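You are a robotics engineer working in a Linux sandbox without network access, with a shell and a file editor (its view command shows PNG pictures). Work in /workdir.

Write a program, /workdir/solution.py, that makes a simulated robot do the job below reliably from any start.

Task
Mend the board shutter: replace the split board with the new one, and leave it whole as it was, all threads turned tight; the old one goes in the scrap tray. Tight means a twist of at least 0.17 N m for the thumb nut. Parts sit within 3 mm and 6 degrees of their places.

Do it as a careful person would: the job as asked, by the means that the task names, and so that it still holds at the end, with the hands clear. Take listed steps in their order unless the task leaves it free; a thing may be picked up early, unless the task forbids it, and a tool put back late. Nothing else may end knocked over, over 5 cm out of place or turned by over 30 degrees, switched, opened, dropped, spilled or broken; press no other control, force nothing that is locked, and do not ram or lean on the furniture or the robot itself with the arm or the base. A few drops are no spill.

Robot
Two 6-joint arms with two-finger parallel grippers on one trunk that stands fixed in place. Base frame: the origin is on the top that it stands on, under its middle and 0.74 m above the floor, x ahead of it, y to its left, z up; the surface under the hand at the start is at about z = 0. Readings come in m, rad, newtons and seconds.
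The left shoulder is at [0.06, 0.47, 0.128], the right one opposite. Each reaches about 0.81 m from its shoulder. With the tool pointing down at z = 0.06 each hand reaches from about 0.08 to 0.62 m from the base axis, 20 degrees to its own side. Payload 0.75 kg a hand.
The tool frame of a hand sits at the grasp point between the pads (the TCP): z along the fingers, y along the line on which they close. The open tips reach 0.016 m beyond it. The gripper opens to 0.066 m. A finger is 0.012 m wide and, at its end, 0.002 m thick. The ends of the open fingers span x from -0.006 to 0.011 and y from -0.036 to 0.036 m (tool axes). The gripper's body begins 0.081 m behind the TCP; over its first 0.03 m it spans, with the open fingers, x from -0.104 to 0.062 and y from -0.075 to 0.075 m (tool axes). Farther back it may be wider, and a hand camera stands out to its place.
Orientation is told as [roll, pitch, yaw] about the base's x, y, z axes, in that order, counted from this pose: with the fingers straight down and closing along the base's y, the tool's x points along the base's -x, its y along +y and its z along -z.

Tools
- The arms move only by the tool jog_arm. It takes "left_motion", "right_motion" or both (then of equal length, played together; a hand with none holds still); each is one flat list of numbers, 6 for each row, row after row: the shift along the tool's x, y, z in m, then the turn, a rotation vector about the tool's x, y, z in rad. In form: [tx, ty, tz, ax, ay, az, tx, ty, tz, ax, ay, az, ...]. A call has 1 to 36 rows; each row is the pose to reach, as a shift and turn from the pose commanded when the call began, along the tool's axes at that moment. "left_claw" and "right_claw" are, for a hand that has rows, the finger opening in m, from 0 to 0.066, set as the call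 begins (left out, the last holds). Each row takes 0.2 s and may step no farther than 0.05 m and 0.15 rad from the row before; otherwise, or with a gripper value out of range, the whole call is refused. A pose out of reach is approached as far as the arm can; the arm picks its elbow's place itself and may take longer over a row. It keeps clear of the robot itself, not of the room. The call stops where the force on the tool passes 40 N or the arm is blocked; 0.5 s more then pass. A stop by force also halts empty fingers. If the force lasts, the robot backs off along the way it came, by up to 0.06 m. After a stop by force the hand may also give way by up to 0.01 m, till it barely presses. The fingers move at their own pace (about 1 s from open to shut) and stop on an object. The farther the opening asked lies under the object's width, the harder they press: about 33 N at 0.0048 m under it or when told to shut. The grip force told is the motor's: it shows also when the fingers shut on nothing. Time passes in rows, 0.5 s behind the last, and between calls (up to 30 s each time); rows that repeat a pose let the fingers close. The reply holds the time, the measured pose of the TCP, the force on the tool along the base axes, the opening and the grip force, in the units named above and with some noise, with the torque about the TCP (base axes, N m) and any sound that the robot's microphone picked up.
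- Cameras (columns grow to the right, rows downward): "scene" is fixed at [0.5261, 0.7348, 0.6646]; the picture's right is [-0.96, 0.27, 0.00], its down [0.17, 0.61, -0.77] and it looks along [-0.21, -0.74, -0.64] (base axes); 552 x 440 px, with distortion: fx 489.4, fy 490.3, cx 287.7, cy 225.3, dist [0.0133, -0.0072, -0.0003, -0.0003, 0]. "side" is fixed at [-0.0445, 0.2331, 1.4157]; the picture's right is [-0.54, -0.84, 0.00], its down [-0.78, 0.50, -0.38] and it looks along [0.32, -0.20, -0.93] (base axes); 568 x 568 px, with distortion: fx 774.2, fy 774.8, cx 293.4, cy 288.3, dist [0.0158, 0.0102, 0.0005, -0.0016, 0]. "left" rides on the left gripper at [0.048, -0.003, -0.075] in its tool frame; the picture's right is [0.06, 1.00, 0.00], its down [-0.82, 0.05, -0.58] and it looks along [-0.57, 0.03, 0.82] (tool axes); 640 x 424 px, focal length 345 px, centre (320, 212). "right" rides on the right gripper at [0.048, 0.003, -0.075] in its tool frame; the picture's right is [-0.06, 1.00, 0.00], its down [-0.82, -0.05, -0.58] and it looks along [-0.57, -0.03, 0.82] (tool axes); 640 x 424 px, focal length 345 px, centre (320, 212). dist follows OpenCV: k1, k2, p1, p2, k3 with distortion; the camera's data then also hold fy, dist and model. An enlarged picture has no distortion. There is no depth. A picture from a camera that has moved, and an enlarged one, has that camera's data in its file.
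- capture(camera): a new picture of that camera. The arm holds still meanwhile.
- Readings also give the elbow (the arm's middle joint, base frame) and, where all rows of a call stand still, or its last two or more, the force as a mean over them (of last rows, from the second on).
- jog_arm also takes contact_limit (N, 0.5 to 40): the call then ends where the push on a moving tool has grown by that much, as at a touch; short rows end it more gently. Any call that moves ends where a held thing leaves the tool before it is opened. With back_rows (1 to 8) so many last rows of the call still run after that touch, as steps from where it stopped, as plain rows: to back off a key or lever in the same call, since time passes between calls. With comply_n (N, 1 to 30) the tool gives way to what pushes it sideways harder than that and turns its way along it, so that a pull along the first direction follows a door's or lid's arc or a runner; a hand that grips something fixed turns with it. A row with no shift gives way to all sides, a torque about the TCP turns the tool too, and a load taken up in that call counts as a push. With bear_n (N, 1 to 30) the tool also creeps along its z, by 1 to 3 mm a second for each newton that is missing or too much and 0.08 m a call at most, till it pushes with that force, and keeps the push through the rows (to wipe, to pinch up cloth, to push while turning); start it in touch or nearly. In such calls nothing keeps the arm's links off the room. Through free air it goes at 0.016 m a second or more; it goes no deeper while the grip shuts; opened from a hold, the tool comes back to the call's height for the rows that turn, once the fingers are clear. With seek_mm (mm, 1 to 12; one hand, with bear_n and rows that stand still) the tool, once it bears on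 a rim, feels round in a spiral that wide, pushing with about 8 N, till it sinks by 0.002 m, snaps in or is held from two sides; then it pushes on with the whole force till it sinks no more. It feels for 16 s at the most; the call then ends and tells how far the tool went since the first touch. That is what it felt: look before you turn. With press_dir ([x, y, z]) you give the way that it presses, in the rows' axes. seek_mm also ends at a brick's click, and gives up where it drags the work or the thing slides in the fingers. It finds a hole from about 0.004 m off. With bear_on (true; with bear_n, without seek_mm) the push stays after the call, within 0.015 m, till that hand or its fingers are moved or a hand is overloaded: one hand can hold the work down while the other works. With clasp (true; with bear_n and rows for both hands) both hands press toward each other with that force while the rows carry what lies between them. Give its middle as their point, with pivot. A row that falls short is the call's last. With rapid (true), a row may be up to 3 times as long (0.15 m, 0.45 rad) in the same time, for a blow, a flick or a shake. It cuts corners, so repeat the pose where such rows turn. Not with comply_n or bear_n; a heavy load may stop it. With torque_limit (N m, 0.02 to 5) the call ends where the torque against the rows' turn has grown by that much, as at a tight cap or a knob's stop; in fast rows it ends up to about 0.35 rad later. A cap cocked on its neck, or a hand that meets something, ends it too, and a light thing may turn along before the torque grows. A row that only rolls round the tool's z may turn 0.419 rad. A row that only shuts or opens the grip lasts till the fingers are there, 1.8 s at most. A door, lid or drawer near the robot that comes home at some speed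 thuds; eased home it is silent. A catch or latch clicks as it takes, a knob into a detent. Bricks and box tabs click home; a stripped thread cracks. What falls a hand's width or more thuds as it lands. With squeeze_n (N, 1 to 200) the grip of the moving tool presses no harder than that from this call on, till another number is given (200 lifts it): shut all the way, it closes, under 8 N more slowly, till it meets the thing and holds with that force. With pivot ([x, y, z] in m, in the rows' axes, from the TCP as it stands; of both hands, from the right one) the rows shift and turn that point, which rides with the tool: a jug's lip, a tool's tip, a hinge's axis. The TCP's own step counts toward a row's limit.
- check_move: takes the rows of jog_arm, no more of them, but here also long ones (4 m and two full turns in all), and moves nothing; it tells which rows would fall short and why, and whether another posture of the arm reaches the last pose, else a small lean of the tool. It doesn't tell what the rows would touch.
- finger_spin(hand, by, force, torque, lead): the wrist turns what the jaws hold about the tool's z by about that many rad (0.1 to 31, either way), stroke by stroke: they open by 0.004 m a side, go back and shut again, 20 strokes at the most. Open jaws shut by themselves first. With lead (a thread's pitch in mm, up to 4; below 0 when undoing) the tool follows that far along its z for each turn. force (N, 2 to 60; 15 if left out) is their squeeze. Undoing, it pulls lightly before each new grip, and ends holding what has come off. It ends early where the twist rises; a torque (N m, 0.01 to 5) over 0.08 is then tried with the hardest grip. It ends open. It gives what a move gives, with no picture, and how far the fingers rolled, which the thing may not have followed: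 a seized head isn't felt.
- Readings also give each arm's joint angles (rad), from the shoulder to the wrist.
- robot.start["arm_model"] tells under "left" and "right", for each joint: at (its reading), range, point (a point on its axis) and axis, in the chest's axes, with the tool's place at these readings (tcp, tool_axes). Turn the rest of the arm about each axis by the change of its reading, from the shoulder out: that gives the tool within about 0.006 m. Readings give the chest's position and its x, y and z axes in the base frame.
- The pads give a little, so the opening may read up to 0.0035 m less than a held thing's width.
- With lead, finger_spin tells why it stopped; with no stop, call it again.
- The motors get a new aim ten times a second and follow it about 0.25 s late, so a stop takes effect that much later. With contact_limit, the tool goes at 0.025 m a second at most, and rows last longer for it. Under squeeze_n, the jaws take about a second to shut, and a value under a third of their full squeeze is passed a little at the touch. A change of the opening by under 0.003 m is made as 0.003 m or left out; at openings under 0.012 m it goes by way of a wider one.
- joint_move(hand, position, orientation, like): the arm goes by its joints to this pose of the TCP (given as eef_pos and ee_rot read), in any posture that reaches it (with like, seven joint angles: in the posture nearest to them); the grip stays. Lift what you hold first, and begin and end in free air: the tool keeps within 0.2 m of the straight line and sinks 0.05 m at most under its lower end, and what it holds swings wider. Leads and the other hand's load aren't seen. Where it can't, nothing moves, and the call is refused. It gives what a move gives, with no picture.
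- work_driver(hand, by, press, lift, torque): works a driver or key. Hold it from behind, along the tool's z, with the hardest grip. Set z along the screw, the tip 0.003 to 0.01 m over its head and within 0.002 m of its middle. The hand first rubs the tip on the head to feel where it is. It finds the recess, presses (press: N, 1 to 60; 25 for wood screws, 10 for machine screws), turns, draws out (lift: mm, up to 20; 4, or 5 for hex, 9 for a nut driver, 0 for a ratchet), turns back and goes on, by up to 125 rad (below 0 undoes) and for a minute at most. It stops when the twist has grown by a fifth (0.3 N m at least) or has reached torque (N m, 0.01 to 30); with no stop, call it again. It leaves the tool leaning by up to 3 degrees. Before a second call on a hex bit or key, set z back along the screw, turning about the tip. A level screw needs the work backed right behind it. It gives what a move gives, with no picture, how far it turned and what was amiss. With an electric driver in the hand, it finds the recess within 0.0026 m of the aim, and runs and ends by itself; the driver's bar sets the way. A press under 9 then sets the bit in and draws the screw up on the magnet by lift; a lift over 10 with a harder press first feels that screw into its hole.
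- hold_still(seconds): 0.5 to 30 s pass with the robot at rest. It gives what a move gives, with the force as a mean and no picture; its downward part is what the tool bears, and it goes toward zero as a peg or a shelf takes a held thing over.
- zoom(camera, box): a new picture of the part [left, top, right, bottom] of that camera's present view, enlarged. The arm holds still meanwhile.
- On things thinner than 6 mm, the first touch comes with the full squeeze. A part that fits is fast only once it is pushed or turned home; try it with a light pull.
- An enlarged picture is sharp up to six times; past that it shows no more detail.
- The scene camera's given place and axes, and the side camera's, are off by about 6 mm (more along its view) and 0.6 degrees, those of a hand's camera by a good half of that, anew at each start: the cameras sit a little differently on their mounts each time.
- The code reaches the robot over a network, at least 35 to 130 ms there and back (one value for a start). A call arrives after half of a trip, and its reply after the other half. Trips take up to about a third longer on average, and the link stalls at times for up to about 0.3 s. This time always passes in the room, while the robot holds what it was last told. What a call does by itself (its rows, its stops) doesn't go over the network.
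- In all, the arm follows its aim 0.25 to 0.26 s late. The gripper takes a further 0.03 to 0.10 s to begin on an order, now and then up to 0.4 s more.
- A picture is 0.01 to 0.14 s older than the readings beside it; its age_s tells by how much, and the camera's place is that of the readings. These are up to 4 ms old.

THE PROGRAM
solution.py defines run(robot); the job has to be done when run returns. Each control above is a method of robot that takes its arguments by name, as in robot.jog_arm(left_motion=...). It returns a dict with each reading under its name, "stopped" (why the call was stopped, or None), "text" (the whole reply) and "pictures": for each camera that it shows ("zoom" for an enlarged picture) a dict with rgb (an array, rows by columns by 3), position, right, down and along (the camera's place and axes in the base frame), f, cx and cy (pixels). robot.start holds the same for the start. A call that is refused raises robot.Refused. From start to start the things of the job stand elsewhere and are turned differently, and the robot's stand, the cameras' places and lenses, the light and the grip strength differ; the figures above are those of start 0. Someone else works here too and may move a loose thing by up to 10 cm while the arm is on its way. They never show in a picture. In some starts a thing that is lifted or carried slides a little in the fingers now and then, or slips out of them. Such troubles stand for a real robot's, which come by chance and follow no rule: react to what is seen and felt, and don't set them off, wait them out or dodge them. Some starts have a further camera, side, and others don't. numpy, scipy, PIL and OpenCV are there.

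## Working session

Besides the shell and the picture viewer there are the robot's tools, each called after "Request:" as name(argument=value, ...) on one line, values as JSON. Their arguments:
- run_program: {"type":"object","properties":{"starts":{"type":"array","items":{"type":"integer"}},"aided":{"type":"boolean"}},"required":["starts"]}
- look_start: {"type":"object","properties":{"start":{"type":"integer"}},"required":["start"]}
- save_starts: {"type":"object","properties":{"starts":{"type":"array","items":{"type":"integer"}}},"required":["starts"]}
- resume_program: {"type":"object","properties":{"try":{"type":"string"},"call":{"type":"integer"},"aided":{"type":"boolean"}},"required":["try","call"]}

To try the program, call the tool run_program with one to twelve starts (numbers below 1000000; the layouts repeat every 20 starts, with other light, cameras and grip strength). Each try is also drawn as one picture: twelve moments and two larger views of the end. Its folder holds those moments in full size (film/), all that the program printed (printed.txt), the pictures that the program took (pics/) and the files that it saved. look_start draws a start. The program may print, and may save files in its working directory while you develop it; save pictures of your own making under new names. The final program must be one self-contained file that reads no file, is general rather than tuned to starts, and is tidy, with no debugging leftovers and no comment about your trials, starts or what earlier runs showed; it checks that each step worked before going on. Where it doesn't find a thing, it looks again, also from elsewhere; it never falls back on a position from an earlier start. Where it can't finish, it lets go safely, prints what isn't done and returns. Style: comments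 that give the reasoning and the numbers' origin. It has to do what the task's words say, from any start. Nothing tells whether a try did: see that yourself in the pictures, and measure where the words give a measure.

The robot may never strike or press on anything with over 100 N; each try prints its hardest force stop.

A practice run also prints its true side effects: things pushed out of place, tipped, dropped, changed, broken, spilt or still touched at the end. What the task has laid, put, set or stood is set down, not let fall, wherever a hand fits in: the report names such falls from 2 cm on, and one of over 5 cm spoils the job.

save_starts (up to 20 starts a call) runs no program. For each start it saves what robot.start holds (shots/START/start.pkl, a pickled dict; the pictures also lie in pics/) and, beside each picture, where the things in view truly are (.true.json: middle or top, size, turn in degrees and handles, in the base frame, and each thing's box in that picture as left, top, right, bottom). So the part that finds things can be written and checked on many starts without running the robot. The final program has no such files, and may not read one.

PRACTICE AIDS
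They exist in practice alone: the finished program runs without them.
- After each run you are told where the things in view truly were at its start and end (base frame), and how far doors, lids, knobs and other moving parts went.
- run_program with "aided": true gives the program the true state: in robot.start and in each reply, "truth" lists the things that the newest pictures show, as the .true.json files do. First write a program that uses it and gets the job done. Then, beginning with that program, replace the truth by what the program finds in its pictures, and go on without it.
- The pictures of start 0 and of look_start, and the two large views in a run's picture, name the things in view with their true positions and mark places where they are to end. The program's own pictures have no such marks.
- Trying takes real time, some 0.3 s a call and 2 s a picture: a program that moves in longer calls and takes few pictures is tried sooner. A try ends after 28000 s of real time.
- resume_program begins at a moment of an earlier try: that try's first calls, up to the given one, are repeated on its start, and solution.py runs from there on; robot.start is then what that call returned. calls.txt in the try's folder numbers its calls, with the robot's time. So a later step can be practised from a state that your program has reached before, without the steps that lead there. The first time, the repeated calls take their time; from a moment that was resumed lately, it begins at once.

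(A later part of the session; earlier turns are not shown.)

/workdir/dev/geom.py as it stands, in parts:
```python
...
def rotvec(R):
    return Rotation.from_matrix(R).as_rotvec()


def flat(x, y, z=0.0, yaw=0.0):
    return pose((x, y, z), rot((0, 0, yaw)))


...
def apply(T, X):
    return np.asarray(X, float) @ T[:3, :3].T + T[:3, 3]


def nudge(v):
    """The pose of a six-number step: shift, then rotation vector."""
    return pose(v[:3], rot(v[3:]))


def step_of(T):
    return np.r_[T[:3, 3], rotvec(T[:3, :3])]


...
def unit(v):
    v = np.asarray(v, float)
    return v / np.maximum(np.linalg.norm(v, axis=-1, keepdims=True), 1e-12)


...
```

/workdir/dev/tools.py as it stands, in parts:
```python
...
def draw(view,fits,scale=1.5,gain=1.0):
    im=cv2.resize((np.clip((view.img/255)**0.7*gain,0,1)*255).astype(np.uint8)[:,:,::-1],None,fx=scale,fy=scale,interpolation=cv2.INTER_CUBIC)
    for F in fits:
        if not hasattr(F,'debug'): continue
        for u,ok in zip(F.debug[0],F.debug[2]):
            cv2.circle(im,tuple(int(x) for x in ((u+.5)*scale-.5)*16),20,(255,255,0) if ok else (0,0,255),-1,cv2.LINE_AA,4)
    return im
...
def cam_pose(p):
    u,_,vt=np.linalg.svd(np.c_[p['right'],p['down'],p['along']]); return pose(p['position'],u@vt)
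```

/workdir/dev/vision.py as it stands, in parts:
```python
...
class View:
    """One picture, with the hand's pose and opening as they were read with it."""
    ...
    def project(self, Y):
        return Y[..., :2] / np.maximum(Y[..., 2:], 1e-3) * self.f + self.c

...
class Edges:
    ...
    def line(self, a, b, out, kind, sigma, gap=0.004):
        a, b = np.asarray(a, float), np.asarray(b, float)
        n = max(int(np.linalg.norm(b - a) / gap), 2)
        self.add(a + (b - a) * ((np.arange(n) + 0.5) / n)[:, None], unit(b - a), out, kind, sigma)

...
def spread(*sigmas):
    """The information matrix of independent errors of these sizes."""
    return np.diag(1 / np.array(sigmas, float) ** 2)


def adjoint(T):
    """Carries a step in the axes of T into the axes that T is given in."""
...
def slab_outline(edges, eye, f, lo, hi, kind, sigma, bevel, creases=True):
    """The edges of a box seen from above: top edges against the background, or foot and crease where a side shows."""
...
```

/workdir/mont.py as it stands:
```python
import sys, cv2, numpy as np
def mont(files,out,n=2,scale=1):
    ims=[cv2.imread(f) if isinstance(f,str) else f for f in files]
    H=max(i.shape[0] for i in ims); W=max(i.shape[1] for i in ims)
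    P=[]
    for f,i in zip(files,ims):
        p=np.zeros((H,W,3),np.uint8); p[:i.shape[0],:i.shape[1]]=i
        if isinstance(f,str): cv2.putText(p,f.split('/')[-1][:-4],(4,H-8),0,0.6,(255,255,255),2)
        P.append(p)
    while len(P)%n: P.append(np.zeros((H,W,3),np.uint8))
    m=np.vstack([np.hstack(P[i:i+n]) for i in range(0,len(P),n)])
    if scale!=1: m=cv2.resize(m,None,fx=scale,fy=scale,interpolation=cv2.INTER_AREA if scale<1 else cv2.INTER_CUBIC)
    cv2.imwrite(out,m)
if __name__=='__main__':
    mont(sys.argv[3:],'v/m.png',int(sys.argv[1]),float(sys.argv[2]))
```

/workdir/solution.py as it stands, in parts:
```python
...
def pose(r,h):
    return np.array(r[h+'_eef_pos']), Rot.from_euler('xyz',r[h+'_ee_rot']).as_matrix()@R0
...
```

```bash
cd /workdir; cat > dev/arm.py <<'E'
from dev.vision import *


# ---------------------------------------------------------------- the hand and its camera

# Corners of one finger in tool axes, y counted from its inner face; measured in the hand cameras' pictures.
TIP_NEAR, TIP_FAR, TIP_OUTER = (0.00835, 0, 0.016), (-0.00155, 0, 0.016), (0.00835, 0.002, 0.016)
ROOT_FAR, ROOT_OUTER = (-0.0213, 0.0054, -0.04), (0.01975, 0.02586, -0.04)
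FINGER_HULLS = (
    (TIP_NEAR, TIP_FAR, TIP_OUTER, ROOT_FAR, ROOT_OUTER, (-0.0266, 0.0068, -0.055), (-0.03, 0.05, -0.055)),
    (ROOT_OUTER, (0.01975, 0.008, -0.04), (0.01975, 0.07, -0.04), (-0.03, 0.07, -0.04), (-0.03, 0.02, -0.04)))
TIP = 0.016  # the tips' reach beyond the TCP
OPEN = 0.066


def finger_points(points, gap, sign):
    return (np.array(points, float) + (0, gap / 2, 0)) * (1, sign, 1)


class Fingers:
    """The fingers' outline as the hand's own camera sees it, in tool axes."""
    covers = ()

    def __init__(self, gap):
        self.gap = gap

    def outline(self, edges, eye, f):
        for sign in (-1, 1):
            for a, b, t0, t1, out in ((ROOT_OUTER, TIP_OUTER, 0.3, 0.97, (1, 0, 0)),
                                      (TIP_NEAR, TIP_FAR, 0.15, 0.85, (0, -1, 0)),
                                      (TIP_FAR, ROOT_FAR, 0.03, 0.8, (0, -1, 0))):
                a, b = finger_points((a, b), self.gap, sign)
                edges.line(a + t0 * (b - a), a + t1 * (b - a), np.multiply(out, (1, sign, 1)), 'dark', 0.0, 0.002)


class Chain:
    """The arm's six turning joints as robot.start tells them."""

    def __init__(self, model, chest):
        self.moving = [i for i, axis in enumerate(model['axis']) if np.linalg.norm(axis) > 0.5]
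        self.at = np.array(model['at'])[self.moving]
        self.range = np.array(model['range'])[self.moving]
        self.point = apply(chest, np.array(model['point'])[self.moving])
        self.axis = unit(np.array(model['axis'])[self.moving] @ chest[:3, :3].T)
        self.tool = chest @ pose(model['tcp'], Rotation.from_matrix(np.array(model['tool_axes']).T).as_matrix())

    def forward(self, q):
        """The tool's pose and each joint's point and axis."""
        turns = Rotation.from_rotvec(self.axis * (q - self.at)[:, None]).as_matrix()
        T, points, axes = np.eye(4), [], []
        for p, a, R in zip(self.point, self.axis, turns):
            points.append(apply(T, p))
            axes.append(T[:3, :3] @ a)
            T = T @ pose(p - R @ p, R)
        return T @ self.tool, np.array(points), np.array(axes)

    def jacobian(self, q):
        """The tool's step, in its own axes, for a turn of each joint."""
        T, points, axes = self.forward(q)
        return np.c_[np.cross(axes, T[:3, 3] - points) @ T[:3, :3], axes @ T[:3, :3]].T

    def load(self, q):
        """The weight's torque on each joint, with rough masses (kg) for the links of such an arm."""
        T, points, axes = self.forward(q)
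        middles = np.r_[(points[1:5] + points[2:6]) / 2, [apply(T, (0, 0, -0.1))]]
        weights = np.outer((0.8, 0.35, 0.4, 0.2, 0.6), (0, 0, -9.8))
        return np.array([axes[j] @ np.cross(middles[max(j - 1, 0):] - points[j], weights[max(j - 1, 0):]).sum(0)
                         for j in range(6)])


class Arm:
    """One arm. All poses are true ones in the job's frame: the gap between reading and truth is modelled as joint
    offsets, sag under weight, a shift of the arm's foot and one of the tool, and is learnt from pictures."""

    ERROR_SIZE = np.r_[[0.04] * 6, 1e-5, 0.002, 0.005, 0.012, 0.012, 1e-5, [0.004] * 3, [0.008] * 3, [0.0004] * 3, [0.003] * 3]
    BAND = np.array([5, 10, 9, 5, 4.5, 4.5]) * 1e-3  # rad by which friction lets each joint rest off its aim

    def __init__(self, link, side):
        self.link, self.side = link, side
        start = link.last
        chest = pose(start['chest position'], np.array(start['chest axes']).T)
        self.chain = Chain(start['arm_model'][side], chest)
        self.sign = 1 if side == 'left' else -1
        # The camera's mount as the robot's description gives it; find_mount refines it.
        self.mount = pose((0.0479, -0.003 * self.sign, -0.0747),
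                          rot((0, 0, -0.0597 * self.sign)) @ rot((0, -0.6129, 0)) @ rot((0, 0, np.pi / 2)))
        self.base = np.eye(4)
        self.error = np.zeros(24)
        self.cov = np.diag(self.ERROR_SIZE ** 2)
        self.fixed_at = None
        self.lag = np.zeros(6)

    def reading(self, name):
        return self.link.last[self.side + '_' + name]

    @property
    def q(self):
        return np.array(self.reading('joint angles'))[self.chain.moving]

    @property
    def gap(self):
        return self.reading('finger_gap')

    @property
    def force(self):
        return self.base[:3, :3] @ self.reading('wrist_force')

    def read_pose(self):
        return pose(self.reading('eef_pos'), Rotation.from_euler('xyz', self.reading('ee_rot')).as_matrix() @ DOWN)

    def model(self, q, error=None):
        """The tool's true pose at joint readings q."""
        e = self.error if error is None else error
        bent = self.chain.forward(q + e[:6] + e[6:12] * self.chain.load(q))[0]
        return self.base @ nudge(e[12:18]) @ bent @ nudge(e[18:24])

    def joints(self):
        """The joint angles that go with the pose reading, which has more digits than their own."""
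        q = self.q
        miss = step_of(inv(self.chain.forward(q)[0]) @ self.read_pose())
        return q, miss

    def where(self):
        q, miss = self.joints()
        return self.model(q) @ nudge(miss)

    def solve(self, H, q):
        """Joint readings near q at which the tool truly is at H, or None."""
        for _ in range(40):
            miss = step_of(inv(self.model(q)) @ H)
            if np.abs(miss).max() < 2e-5:
                inside = (q > self.chain.range[:, 0] + 0.02) & (q < self.chain.range[:, 1] - 0.02)
                return q if inside.all() else None
            J = self.chain.jacobian(q)
            turn = np.linalg.solve(J.T @ J + 1e-5 * np.eye(6), J.T @ miss)
            q = q + turn * min(1, 0.3 / np.abs(turn).max())
        return None

    # ---- seeing

    def look(self, box=None):
        """A picture from this hand, with the fingers masked; box picks a part to enlarge."""
        if box is None:
            view = View(self.link.call('capture', camera=self.side)['pictures'][self.side])
        else:
            view = View(self.link.call('zoom', camera=self.side, box=[int(b) for b in box])['pictures']['zoom'])
        self.mask_fingers(view)
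        return view

    def mask_fingers(self, view):
        hidden = np.zeros((view.h, view.w), np.uint8)
        for sign in (-1, 1):
            for hull in FINGER_HULLS:
                uv = view.project(apply(inv(self.mount), finger_points(hull, self.gap, sign)))
                cv2.fillConvexPoly(hidden, cv2.convexHull(np.int32(uv)), 1)
        view.fingers = hidden > 0
        view.free = cv2.dilate(hidden, np.ones((11, 11), np.uint8)) == 0

    def find_mount(self, view):
        """Fit the camera's mount to the fingers' outline. The mount is off by some 3 mm and 0.3 degrees."""
        view.free[:] = True
        A = adjoint(inv(self.mount))
        prior = A.T @ spread(*[0.003] * 3, *[0.005] * 3) @ A
        home = inv(self.mount)
        tries = [fit(view, home @ pose(shift), Fingers(self.gap), prior, reaches=(20, 12, 6, 3, 2.5), home=home)
                 for shift in [(0, 0, 0)] + [(x, y, 0) for x in (-0.004, 0.004) for y in (-0.004, 0.004)]]
        best = max(tries, key=lambda f: f.count)
        if best.share > 0.6:
            self.mount = inv(best.T)
        self.mask_fingers(view)
        return best

    def camera(self):
        return self.where() @ self.mount

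    def tool_cov(self):
        """How unsure the tool's true pose is just now (a step in tool axes), and its change with the error model."""
        q = self.q
        here = inv(self.model(q))
        J = np.array([step_of(here @ self.model(q, self.error + d)) for d in np.eye(24) * 1e-5]).T / 1e-5
        return J @ self.cov @ J.T, J

    def encoder_cov(self):
        """The encoders count in steps of 1.5 mrad, which is 0.44 mrad rms."""
        J = self.chain.jacobian(self.q)
        return J @ J.T * 0.0005 ** 2

    def drift(self):
        """Let the model give a little as the hand travels: it isn't exact, and the work may have shifted."""
        H = self.where()
        way = 0.0 if self.fixed_at is None else np.linalg.norm(step_of(inv(self.fixed_at) @ H) * (1, 1, 1, .1, .1, .1))
        A = adjoint(inv(self.base) @ pose(H[:3, 3]))
        size = np.r_[[0.0001 + 0.003 * way] * 3, [0.0004 + 0.01 * way] * 3]
        self.cov[12:18, 12:18] += A @ np.diag(size ** 2) @ A.T
        self.fixed_at = H

    def learn(self, H, info):
        """Take in that the tool truly is at H, known as well as info tells (a Kalman step, iterated)."""
        before = self.error.copy()
        L = np.linalg.cholesky(info + 1e-3 * np.eye(6)).T
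        noise = np.eye(6) + L @ self.encoder_cov() @ L.T
        for _ in range(3):
            J = L @ self.tool_cov()[1]
            gain = self.cov @ J.T @ np.linalg.inv(J @ self.cov @ J.T + noise)
            self.error = before + gain @ (L @ step_of(inv(self.where()) @ H) + J @ (self.error - before))
        self.cov = self.cov - gain @ J @ self.cov
        self.cov = (self.cov + self.cov.T) / 2

    # ---- moving

    def rows(self, path):
        """Rows for jog_arm from a path of joint aims that begins at the present aim."""
        first = inv(self.chain.forward(path[0])[0])
        return [float(v) for q in path[1:] for v in step_of(first @ self.chain.forward(q)[0])]

    def jog(self, path, claw=None, **options):
        if claw is not None:
            options[self.side + '_claw'] = float(claw)
        return self.link.call('jog_arm', **{self.side + '_motion': self.rows(path)}, **options)
E
cat > dev/link_dev.py <<'E'
import pickle
class Link:
    def __init__(s,robot):
        s.robot=robot; s.last=dict(robot.start); s.n=0; s.log=[('start',{},robot.start)]; s.out=open('out.txt','w')
    def call(s,name,**k):
        r=getattr(s.robot,name)(**k); s.n+=1
        s.last.update(r)
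        s.log.append((name,k,dict(s.last,pictures=r.get('pictures',{}))))
        return r
    def say(s,*a): print(s.n,'t%.0f'%s.last['time'],*a,file=s.out,flush=True)
    def save(s): pickle.dump(s.log,open('log.pkl','wb'))
np.set_printoptions(suppress=True,linewidth=200)
def mm(v,d=1): return np.round(np.asarray(v)*1e3,d)
E
cat > build.py <<'E'
import sys,re
out=''
for m in sys.argv[1:]:
    t=open(f'dev/{m}.py').read()
    out+=re.sub(r'^from dev\..*\n','',t,flags=re.M)
open('solution.py','w').write(out)
compile(out,'solution.py','exec')
E
cat > dev/x_common.py <<'E'
class Sh:
    def __init__(s,nuts=True):
        s.nuts=nuts; s.covers=covers=[]
        for y in(-.105,.105):
            covers.append(((-.13,y-.0185,.0445),(.108,y+.0185,.049)))
            for x in(-.071,.071): covers.append(((x-.014,y-.014,.049),(x+.014,y+.014,.0635)))
        covers.append(((-.0285,-.171,.03),(.0285,.171,.0445)))
        for x in(-.071,.071): covers.append(((x-.026,-.168,.031),(x+.026,.168,.043)))
    def outline(s,E,eye,f):
        for x in(-.071,.071):
            slab_outline(E,eye,f,(x-.0275,-.17,.03),(x+.0275,.17,.044),'green',0.0001,0.001)
            for y in(-.105,.105):
                if s.nuts: E.arc((x,y,.064),.0031,'bore',0.0001,n=12); E.arc((x,y,.064),.0118,'gold',0.0003,n=24)
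def fix(arm,shape,view=None,learn=True):
    view=view or arm.look(); arm.drift()
    H=arm.where(); cov=arm.tool_cov()[0]+arm.encoder_cov(); A=adjoint(inv(H)); prior=A.T@np.linalg.inv(cov)@A
    home=inv(H@arm.mount); best=None
    big=np.sqrt(np.diag(cov))[3:].max()>0.012
    rng=np.random.default_rng(0)
    for k in range(30 if big else 1):
        d=rng.multivariate_normal(np.zeros(6),cov)*(k>0)
        F=fit(view,inv(H@nudge(d)@arm.mount),shape,prior,reaches=(25,15,8,4,2.5,2.5) if big else (8,4,2.5,2.5),home=home)
        if best is None or F.count*F.share>best.count*best.share: best=F
        if best.share>.85: break
    Hm=inv(best.T)@inv(arm.mount); A=adjoint(Hm)
    if best.share>.6 and learn: arm.learn(Hm,A.T@best.info@A)
    arm.link.say('fix',arm.side,'%.2f'%best.share,best.count,'surprise',mm(step_of(inv(H)@Hm)),'at',mm(Hm[:3,3]),mm(rotvec(Hm[:3,:3]@DOWN.T)))
    return Hm
def tool(x,y,z,yaw=0): return pose((x,y,z),rot((0,0,yaw))@DOWN)
def go(arm,H,speed=0.03,claw=None,hold=0,**opt):
    H0=arm.where(); q,miss=arm.joints(); d=step_of(inv(H0)@H)
    n=int(max(np.linalg.norm(d[:3])/speed,np.linalg.norm(d[3:])/0.12))+1
    path=[q]
    for i in range(n):
        path.append(arm.solve(H0@nudge(d*(i+1)/n)@inv(nudge(miss)),path[-1]))
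    return arm.jog(path+[path[-1]]*hold,claw,**opt)
SIGNS=np.array([1,1,-1,1,1,1.])
def wiggle(arm,H,hi=1.6,lo=0.5,n=10,rep=2):
    q,miss=arm.joints(); g=arm.solve(H@inv(nudge(miss)),q) if H is not None else q
    path=[q]
    for k,a in enumerate(np.linspace(hi,lo,n)): path+=[g+(-1)**k*a*arm.BAND*SIGNS]*rep
    arm.jog(path+[g,g])
def state(arm,tag,H=None):
    W=arm.where()
    arm.link.say(tag,'at',mm(W[:3,3]),mm(rotvec(W[:3,:3]@DOWN.T)),'' if H is None else mm(step_of(inv(H)@W)),'F',arm.reading('wrist_force'),arm.reading('ft_torque'),'gap',arm.gap,arm.reading('grip_force'),arm.link.last['stopped'])
def setup(robot,y0=-.055):
    link=Link(robot); arms={s:Arm(link,s) for s in('left','right')}
    for a in arms.values():
        a.base=inv(flat(.3,y0))
        F=a.find_mount(View(robot.start['pictures'][a.side])); link.say('mount',F.share,mm(a.mount[:3,3]))
    return link,arms['left'],arms['right']
def text(r): return ' | '.join(l for l in r['text'].split('\n') if not l.startswith(('left_','right_','chest','time')))
E
cat > dev/x2.py <<'E'
def run(robot):
    link,L,R=setup(robot)
    try:
        go(L,tool(-.05,.3,.22))
        for H in(tool(-.1,-.06,.22),tool(-.08,-.105,.14),tool(-.071,-.105,.09)):
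            go(R,H); fix(R,Sh())
        H=tool(-.071,-.105,.09)
        for hi,lo,n,rep in((1.6,.5,10,2),(2.5,.6,16,1),(1.8,.8,8,3),(3,.5,30,1)):
            link.say('variant',hi,lo,n,rep)
            base=None
            for d in([1,0,0],[-1,0,0],[0,1,0],[0,-1,0],[0,0,1]):
                q=R.q; g=R.solve(pose(np.array(d)*.015)@R.where(),q); R.jog([q,g,g,q])
                a=R.q; wiggle(R,None,hi,lo,n,rep)
                if base is None: base=R.q; Hb=R.where()
                link.say('   before',mm(a-base,0),'after',mm(R.q-base,0),mm(step_of(inv(Hb)@R.where())))
        for i in range(4):
            wiggle(R,H); state(R,'settle',H); fix(R,Sh())
        link.say(link.call('check_move',right_motion=[0,0,-.01,0,0,0,0,.9,0,0,0,0])['text'])
        H=tool(-.071,-.105,.0675)
        go(R,H,speed=.008,claw=.04); state(R,'down',H)
        for i in range(2):
            wiggle(R,H); state(R,'settle',H)
        fix(R,Sh())
        for i in range(4):
            r=link.call('finger_spin',hand='right',by=-20,lead=-1.0,torque=0.6,force=20); link.say(text(r)); state(R,'spun',H); R.look()
            link.call('zoom',camera='scene',box=[270,135,340,191])
            if R.gap<.027: break
    finally:
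        link.save()
E
python3 build.py geom vision arm link_dev x_common x2
```

```text
(no output)
```

Request:
run_program(starts=[0])

```text
start 0: the program ran to its end; ended at 460 s after 72 calls; force stops 0; side effects: none; picture: runs/004_start0/film.png
truly, at the start (base frame, m): new board middle [0.471, -0.275, 0.031], turned -90.0 degrees; strap hinge middle [0.289, 0.05, 0.053], turned -90.0 degrees; strap hinge middle [0.289, -0.16, 0.053], turned -90.0 degrees; thumb nut middle [0.229, 0.05, 0.056], turned -90.0 degrees; thumb nut middle [0.371, 0.05, 0.056], turned -90.0 degrees; thumb nut middle [0.229, -0.16, 0.056], turned -90.0 degrees; thumb nut middle [0.371, -0.16, 0.056], turned -90.0 degrees; split board middle [0.3, -0.055, 0.037], turned -90.0 degrees; scrap top [0.47, 0.18, 0.016], turned -90.0 degrees; board shutter middle [0.3, -0.055, 0.036], turned -90.0 degrees; repair jig board middle [0.346, -0.055, 0.012], turned -90.0 degrees; scrap tray middle [0.47, 0.18, 0.027], turned -90.0 degrees; nut dish middle [0.3, -0.365, 0.019], turned -90.0 degrees; leaflet middle [0.631, -0.045, 0.133], turned -90.0 degrees
truly, at the end (base frame, m): new board middle [0.471, -0.275, 0.031], turned -90.0 degrees; strap hinge middle [0.288, 0.049, 0.053], turned -90.0 degrees; strap hinge middle [0.288, -0.161, 0.053], turned -90.0 degrees; thumb nut middle [0.228, 0.049, 0.056], turned -90.0 degrees; thumb nut middle [0.37, 0.049, 0.056], turned -90.0 degrees; thumb nut middle [0.228, -0.161, 0.062], turned -89.0 degrees; thumb nut middle [0.37, -0.161, 0.056], turned -90.0 degrees; split board middle [0.299, -0.056, 0.037], turned -90.0 degrees; scrap top [0.47, 0.18, 0.016], turned -90.0 degrees; board shutter middle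 [0.299, -0.056, 0.036], turned -90.0 degrees; repair jig board middle [0.346, -0.055, 0.012], turned -90.0 degrees; nut dish middle [0.3, -0.365, 0.019], turned -90.0 degrees; scrap tray middle [0.47, 0.18, 0.027], turned -90.0 degrees; leaflet middle [0.631, -0.045, 0.133], turned -90.0 degrees
```

```bash
cd /workdir; cat runs/004_start0/out.txt | cut -c1-330; ls runs/004_start0/pics/*.png | tail -9
```

```text
0 t0 mount 0.9888888888888889 [ 48.   -3.5 -72.7]
0 t0 mount 0.9222222222222223 [ 46.7   4.  -72.2]
3 t4 fix right 0.97 318 surprise [ 1.3 -0.9  1.6 -6.4 14.6 -5. ] at [-101.6  -60.5  221.8] [15.4  7.6  8.1]
5 t6 fix right 0.95 280 surprise [-0.2 -0.9 -0.4 -0.8  1.6  2.3] at [ -80.5 -104.6  135.5] [-15.   10.2  -1.4]
7 t7 fix right 0.95 225 surprise [-0.5  0.1 -0.  -0.5 -0.   1.1] at [ -70.7 -104.2   96.3] [14.8 -8.2 -0.6]
7 t7 variant 1.6 0.5 10 2
9 t13    before [ -5.  14. -15.   2.   7.  -5.] after [0. 0. 0. 0. 0. 0.] [ 0.  0.  0.  0. -0. -0.]
11 t19    before [  7. -13.  13.  -2.  -2.   7.] after [-2.  0. -1.  2.  1. -1.] [-0.2 -0.1 -0.4 -2.   2.   1. ]
13 t25    before [  7.  14. -14.   2.   5.   4.] after [ 2.  1. -1. -2. -4.  2.] [-0.1  1.3  0.7 -1.9 -2.  -0. ]
15 t31    before [-9. -6.  6.  2.  5. -3.] after [ 0.  1. -1.  2.  1.  4.] [0.2 0.1 0.9 1.  4.  5. ]
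17 t37    before [  0.  -6. -14.   2.  10.   0.] after [ 0.  1. -1. -2.  3.  4.] [ 0.  -0.3  0.2  1.1  0.1  3. ]
17 t37 variant 2.5 0.6 16 1
19 t43    before [-7. 10. -9. -4.  0.  0.] after [0. 0. 0. 0. 0. 0.] [0. 0. 0. 0. 0. 0.]
21 t48    before [  9. -13.  14.  -2.  -5.  16.] after [-2.  0. -2.  0.  2. -1.] [-1.   0.3 -0.9 -2.1 -0.  -1. ]
23 t53    before [ 7. 10. -9.  0.  4.  6.] after [ 0.  0.  3. -2. -2.  4.] [ 0.3 -0.3  0.7  0.   0.   0. ]
25 t58    before [ -5. -11.  14.  -2.  -7.   0.] after [-2.  1.  0. -2. -2.  2.] [-0.8 -0.1 -0.   1.  -1.  -1. ]
27 t64    before [ -2.  -9. -11.  -2.   7.   2.] after [-2. -2.  1. -2. -3.  2.] [-0.8 -0.3 -0.7 -2.  -3.1 -1. ]
27 t64 variant 1.8 0.8 8 3
29 t71    before [-5.  7. -7.  2. -2. -5.] after [0. 0. 0. 0. 0. 0.] [ 0.  0.  0. -0. -0.  0.]
31 t78    before [ 3. -5.  5.  0.  0.  2.] after [ 0.  4. -3.  2.  4. -2.] [ 0.3  0.8  0.5  0.9  4.  -1. ]
33 t84    before [  2.  14. -12.   5.   0.  -4.] after [ 0.  2. -2. -2. -3. -2.] [-1.   1.3 -0.2 -4.  -1.  -2. ]
35 t91    before [-11.  -7.   7.   2.   0. -12.] after [ 0.  4. -2.  2.  0. -2.] [ 0.1  1.5  0.4 -2.1  3.  -1. ]
37 t98    before [  0.  -3. -16.   2.   7.  -4.] after [-5.  4. -3.  2. -5. -7.] [-2.3  1.5 -0.  -5.1 -1.1  0. ]
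37 t98 variant 3 0.5 30 1
39 t106    before [ -7.   8. -12.   2.   3. -13.] after [0. 0. 0. 0. 0. 0.] [ 0.  0.  0.  0. -0. -0.]
41 t115    before [ 5. -9.  9.  0.  0.  3.] after [ 2.  0. -2. -2.  5. -2.] [ 0.9 -0.7  0.6  7.9  3.1 -5.1]
43 t123    before [  5.  14. -16.  -2.   8.   3.] after [ 2.  1. -3. -2.  1.  1.] [ 0.1  1.   0.2  2.1  0.  -0.1]
45 t131    before [ -3. -11.   9.  -2.  -2.  -4.] after [-2.  0. -2.  2.  1. -6.] [-0.2  0.4 -0.2  0.9  3.  -3. ]
47 t139    before [-2. -9. -9.  2.  1. -6.] after [ 0. -2. -3.  3.  1. -7.] [ 0.4  1.  -0.7 -1.1  1.9 -6.1]
48 t144 settle at [ -69.9 -105.1   88.5] [-1.3  0.9 -4.8] [-1.1 -0.1  1.5  1.3  0.9  4.8] F [0.0, 2.6, 0.1] [-0.05, 0.05, -0.02] gap 0.0659 0.1 None
49 t144 fix right 0.96 217 surprise [ 0.1  0.1 -0.3 -0.4 -0.3 -0.2] at [ -69.9 -105.    88.8] [-0.8  0.6 -4.6]
50 t149 settle at [ -71.2 -104.9   90.4] [1.  0.7 2.4] [ 0.2  0.1 -0.4 -1.   0.7 -2.4] F [0.2, 1.2, 0.3] [0.01, 0.0, 0.0] gap 0.0659 0.0 None
51 t149 fix right 0.95 219 surprise [ 0.1  0.1 -0.  -0.   0.5 -0.3] at [ -71.3 -104.8   90.5] [1.  1.2 2.7]
52 t154 settle at [ -71.8 -105.    89.8] [-4.1 -1.   0.5] [ 0.8 -0.   0.2  4.1 -1.  -0.5] F [-0.7, -1.2, -0.9] [0.02, -0.03, 0.01] gap 0.0659 0.0 None
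53 t154 fix right 0.96 218 surprise [ 0.  -0.1  0.1  0.4  0.4 -0.1] at [ -71.8 -105.1   89.7] [-4.5 -0.6  0.6]
54 t159 settle at [ -70.2 -103.8   90.6] [ 5.8 -3.1  2.6] [-0.8  1.2 -0.6 -5.8 -3.1 -2.6] F [1.1, 1.4, 0.2] [-0.02, 0.02, 0.01] gap 0.0659 0.1 None
55 t159 fix right 0.94 216 surprise [-0.  -0.1 -0.2  0.1 -0.2  0. ] at [ -70.2 -104.    90.8] [ 5.8 -3.2  2.6]
56 t159 right hand would fall short: row 2 (row 2: the arm is stretched; short by 0.657 m and 0.0 rad; no clear posture reaches the last pose from here)
57 t160 down at [ -70.8 -104.2   72.7] [14.5 -4.9  1.4] [ -0.2   0.8  -5.2 -14.5  -4.9  -1.4] F [0.9, 0.1, 0.4] [-0.07, -0.01, 0.02] gap 0.04 0.1 None
58 t165 settle at [ -71.8 -107.4   62.4] [-18.4   5.5  -6. ] [ 0.8 -2.4  5.1 18.4  5.5  6. ] F [0.7, 1.3, 0.5] [-0.03, 0.06, -0.01] gap 0.04 0.2 None
59 t170 settle at [ -71.3 -105.9   67.1] [-6.4  3.3 -0.9] [ 0.3 -0.9  0.4  6.4  3.3  0.9] F [-0.4, -0.2, -1.3] [0.0, -0.02, 0.0] gap 0.04 0.0 None
60 t170 fix right 0.95 131 surprise [ 0.  -0.3 -0.1  0.6  0.3 -0.3] at [ -71.3 -106.1   67.2] [-6.9  3.6 -0.6]
61 t240 fingers rolled: -16.232 | strokes: 6
61 t240 spun at [ -71.4 -106.2   67.2] [   -8.     -0.6 -2675.8] [   0.4   -1.2    0.3    8.    -0.6 2675.8] F [0.2, 0.4, 0.5] [0.03, -0.04, -0.01] gap 0.0385 0.0 None
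64 t313 fingers rolled: -15.882 | strokes: 6
64 t313 spun at [ -71.1 -106.    68.2] [  -17.     10.  -2543.7] [   0.1   -1.    -0.7   17.    10.  2543.7] F [-0.9, -1.2, 0.3] [0.0, -0.02, 0.0] gap 0.0355 0.1 None
67 t385 fingers rolled: -15.708 | strokes: 6
67 t385 spun at [ -69.7 -105.5   70.6] [  -17.3    19.9 -2583.7] [  -1.3   -0.5   -3.1   17.3   19.9 2583.7] F [-0.4, 0.4, -0.7] [0.04, -0.02, -0.04] gap 0.0355 0.1 None
70 t460 fingers rolled: -15.708 | strokes: 6
70 t460 spun at [ -69.8 -105.    76.8] [  -12.5    27.  -2613.3] [  -1.2    0.    -9.3   12.5   27.  2613.3] F [0.6, 1.3, 0.0] [0.0, 0.04, 0.05] gap 0.0355 0.0 None
runs/004_start0/pics/084_right.png
runs/004_start0/pics/087_right.png
runs/004_start0/pics/088_zoom.png
runs/004_start0/pics/091_right.png
runs/004_start0/pics/092_zoom.png
runs/004_start0/pics/095_right.png
runs/004_start0/pics/096_zoom.png
runs/004_start0/pics/099_right.png
runs/004_start0/pics/100_zoom.png
```

```bash
cd /workdir; R=runs/004_start0/pics; python3 mont.py 3 1 $R/084_right.png $R/091_right.png $R/099_right.png $R/088_zoom.png $R/096_zoom.png $R/100_zoom.png
```

```text
(no output)
```

View /workdir/v/m.png

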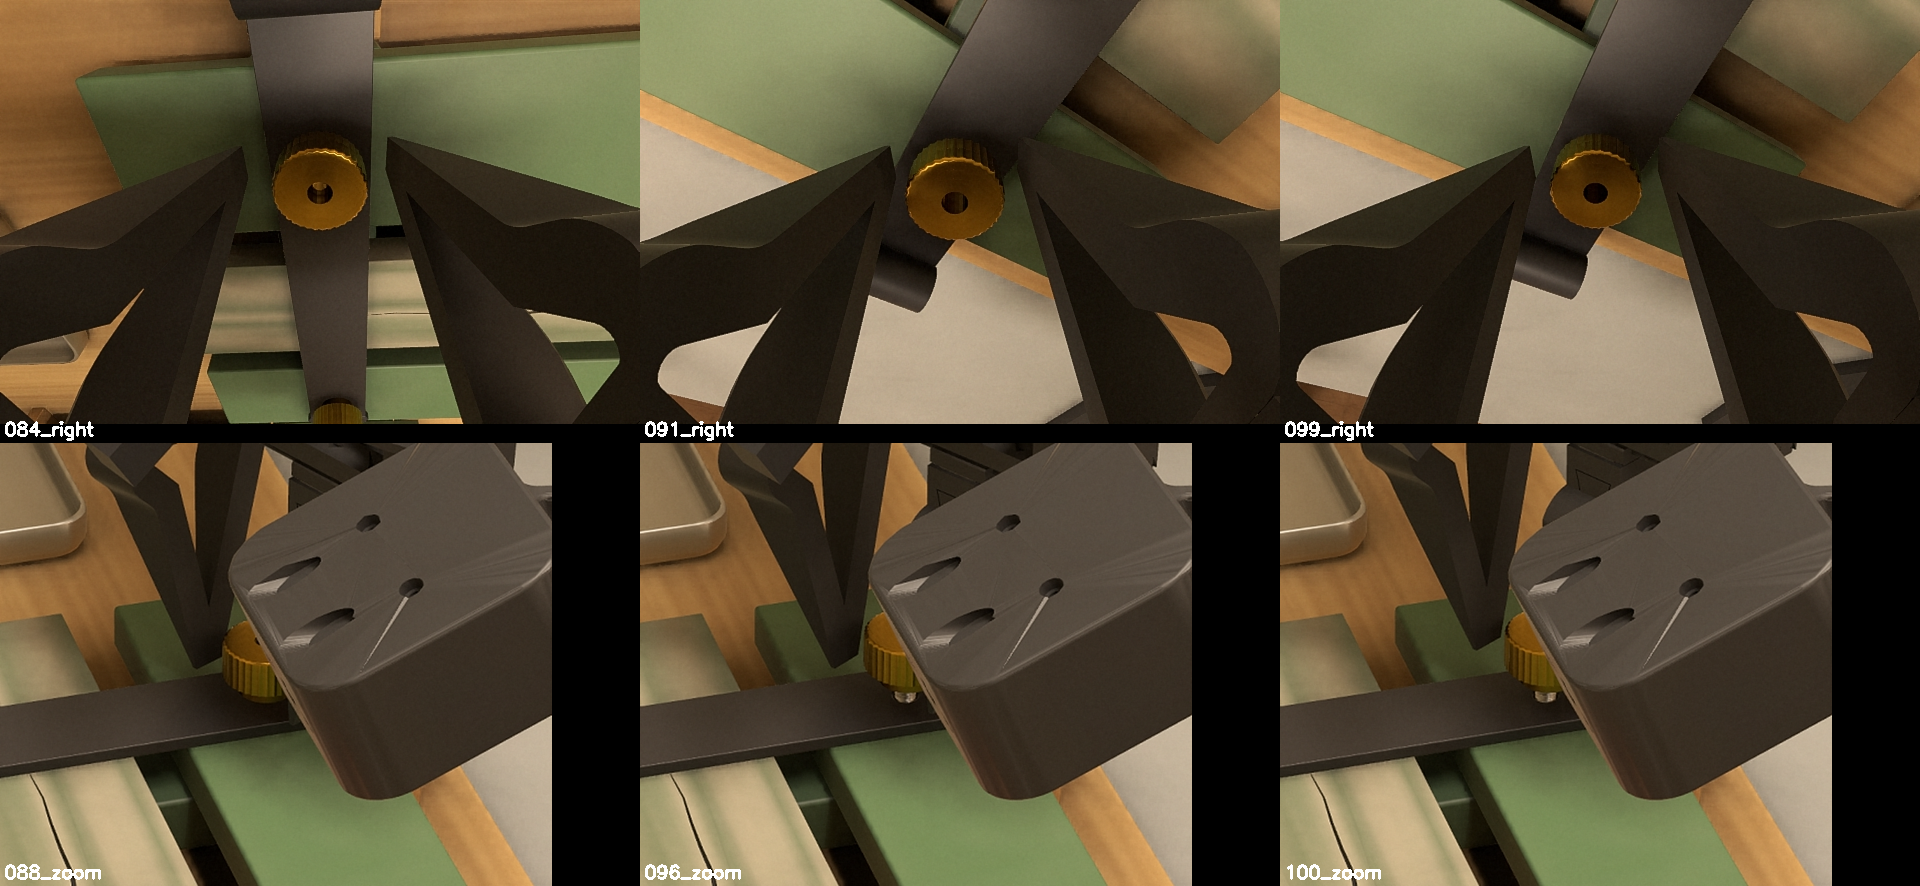

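```bash
cd /workdir; cat > /tmp/a.py <<'E'
from dev.tools import *
from dev.arm import *
exec(open('dev/link_dev.py').read()); exec(open('dev/x_common.py').read())
log=pickle.load(open('runs/004_start0/log.pkl','rb'))
class FL:
    def __init__(s): s.last=log[0][2]
    def say(s,*a): pass
link=FL(); R=Arm(link,'right'); R.base=inv(flat(.3,-.055)); R.find_mount(View(log[0][2]['pictures']['right']))
class Nut:
    covers=()
    def outline(s,E,eye,f):
        E.arc((0,0,.016),.0031,'bore',0.0001,n=12); E.arc((0,0,.016),.0118,'gold',0.0003,n=32)
out=[]
for n,(name,k,r) in enumerate(log):
    link.last=r
    if name=='capture':
        V=View(r['pictures']['right']); R.mask_fingers(V)
        fix(R,Sh(n<61),V)
        if n>=60:
            C=R.camera()
            F=max([fit(V,inv(C)@pose((-.071,-.105,z)),Nut(),spread(.002,.002,.005,.005,.005,.005)) for z in(.048,.051,.054,.057)],key=lambda f:f.count)
            print(n,F.share,mm((C@F.T)[:3,3]),mm(R.where()[:3,3]))
            out.append(draw(V,[F],3)[300:800,700:1250])
mont(out,'v/m.png',5,.7)
E
python3 - < /tmp/a.py
```

```text
60 0.9545454545454546 [ -72.1 -104.9   49.8] [ -71.3 -106.    67.2]
62 0.9772727272727273 [ -70.1 -105.6   52.4] [ -70.7 -106.2   67.4]
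65 0.9772727272727273 [ -69.9 -105.5   54.9] [ -70.4 -105.9   68.3]
68 0.9545454545454546 [ -70.2 -105.3   55.7] [ -69.  -105.5   70.7]
71 0.9772727272727273 [ -70.3 -105.4   55.9] [ -69.  -105.    76.9]
```

```bash
cd /workdir; cat > /tmp/a.py <<'E'
from dev.tools import *
from dev.arm import *
exec(open('dev/link_dev.py').read()); exec(open('dev/x_common.py').read())
for s in (0,6):
  log=pickle.load(open(f'runs/003_start{s}/log.pkl','rb'))
  class FL:
    def __init__(s): s.last=log[0][2]
  link=FL(); R=Arm(link,'right'); M=[];LAG=[];TAU=[];D=[]
  for n,(name,k,r) in enumerate(log[:113]):
    link.last=r
    q,miss=R.joints(); M.append(miss)
    if n and name=='capture':
        D.append(step_of(inv(R.read_pose())@cam_pose(r['pictures']['right'])@inv(R.mount)))
    if n>1:
        J=R.chain.jacobian(q); H=R.read_pose()
        LAG.append(np.linalg.solve(J,step_of(inv(H)@pose(*k['cmd']['right']))))
        TAU.append(J.T@np.r_[H[:3,:3].T@r['right_wrist_force'],H[:3,:3].T@r['right_ft_torque']])
  M=np.array(M); print('miss mean',mm(M.mean(0),2),'sd',mm(M.std(0),2),'local sd',mm(M[65:].std(0),2)); print('cam vs pose',mm(np.mean(D,0),2),mm(np.std(D,0),2))
  LAG=np.array(LAG);TAU=np.array(TAU)
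  for j in range(6):
    a,b=np.polyfit(LAG[:,j],TAU[:,j],1); print(j,'K %.1f off %.2f resid(mrad) %.1f corr %.2f'%(a,b,np.std(TAU[:,j]-a*LAG[:,j]-b)/abs(a)*1e3,np.corrcoef(LAG[:,j],TAU[:,j])[0,1]))
E
python3 - < /tmp/a.py
```

```text
miss mean [ 0.08  0.1  -0.29 -0.23 -0.08  0.33] sd [0.27 0.25 0.27 1.05 0.9  1.12] local sd [0.21 0.23 0.18 0.85 0.74 1.3 ]
cam vs pose [ 0.   -0.28  0.01 -1.48  0.66 -1.07] [0.23 0.25 0.25 1.02 1.22 1.19]
0 K -10.4 off -0.02 resid(mrad) 20.7 corr -0.19
1 K 6.4 off 0.06 resid(mrad) 43.7 corr 0.18
2 K -86.7 off -0.10 resid(mrad) 5.4 corr -0.83
3 K 4.7 off -0.02 resid(mrad) 25.3 corr 0.12
4 K 24.9 off -0.11 resid(mrad) 19.1 corr 0.21
5 K -4.2 off -0.01 resid(mrad) 5.2 corr -0.73
miss mean [ 0.09 -0.09 -0.04 -0.04  0.09  0.83] sd [0.25 0.25 0.23 1.03 0.8  1.02] local sd [0.23 0.21 0.24 1.11 0.76 0.74]
cam vs pose [-0.28 -0.29 -0.01  1.96 -0.72 -0.07] [0.37 0.3  0.24 1.24 1.91 1.14]
0 K -20.1 off -0.01 resid(mrad) 9.6 corr -0.45
1 K 3.3 off 0.07 resid(mrad) 102.5 corr 0.08
2 K -89.9 off -0.01 resid(mrad) 3.7 corr -0.91
3 K 6.2 off -0.02 resid(mrad) 18.9 corr 0.15
4 K 62.1 off -0.04 resid(mrad) 6.0 corr 0.51
5 K -4.1 off -0.01 resid(mrad) 5.5 corr -0.79
```

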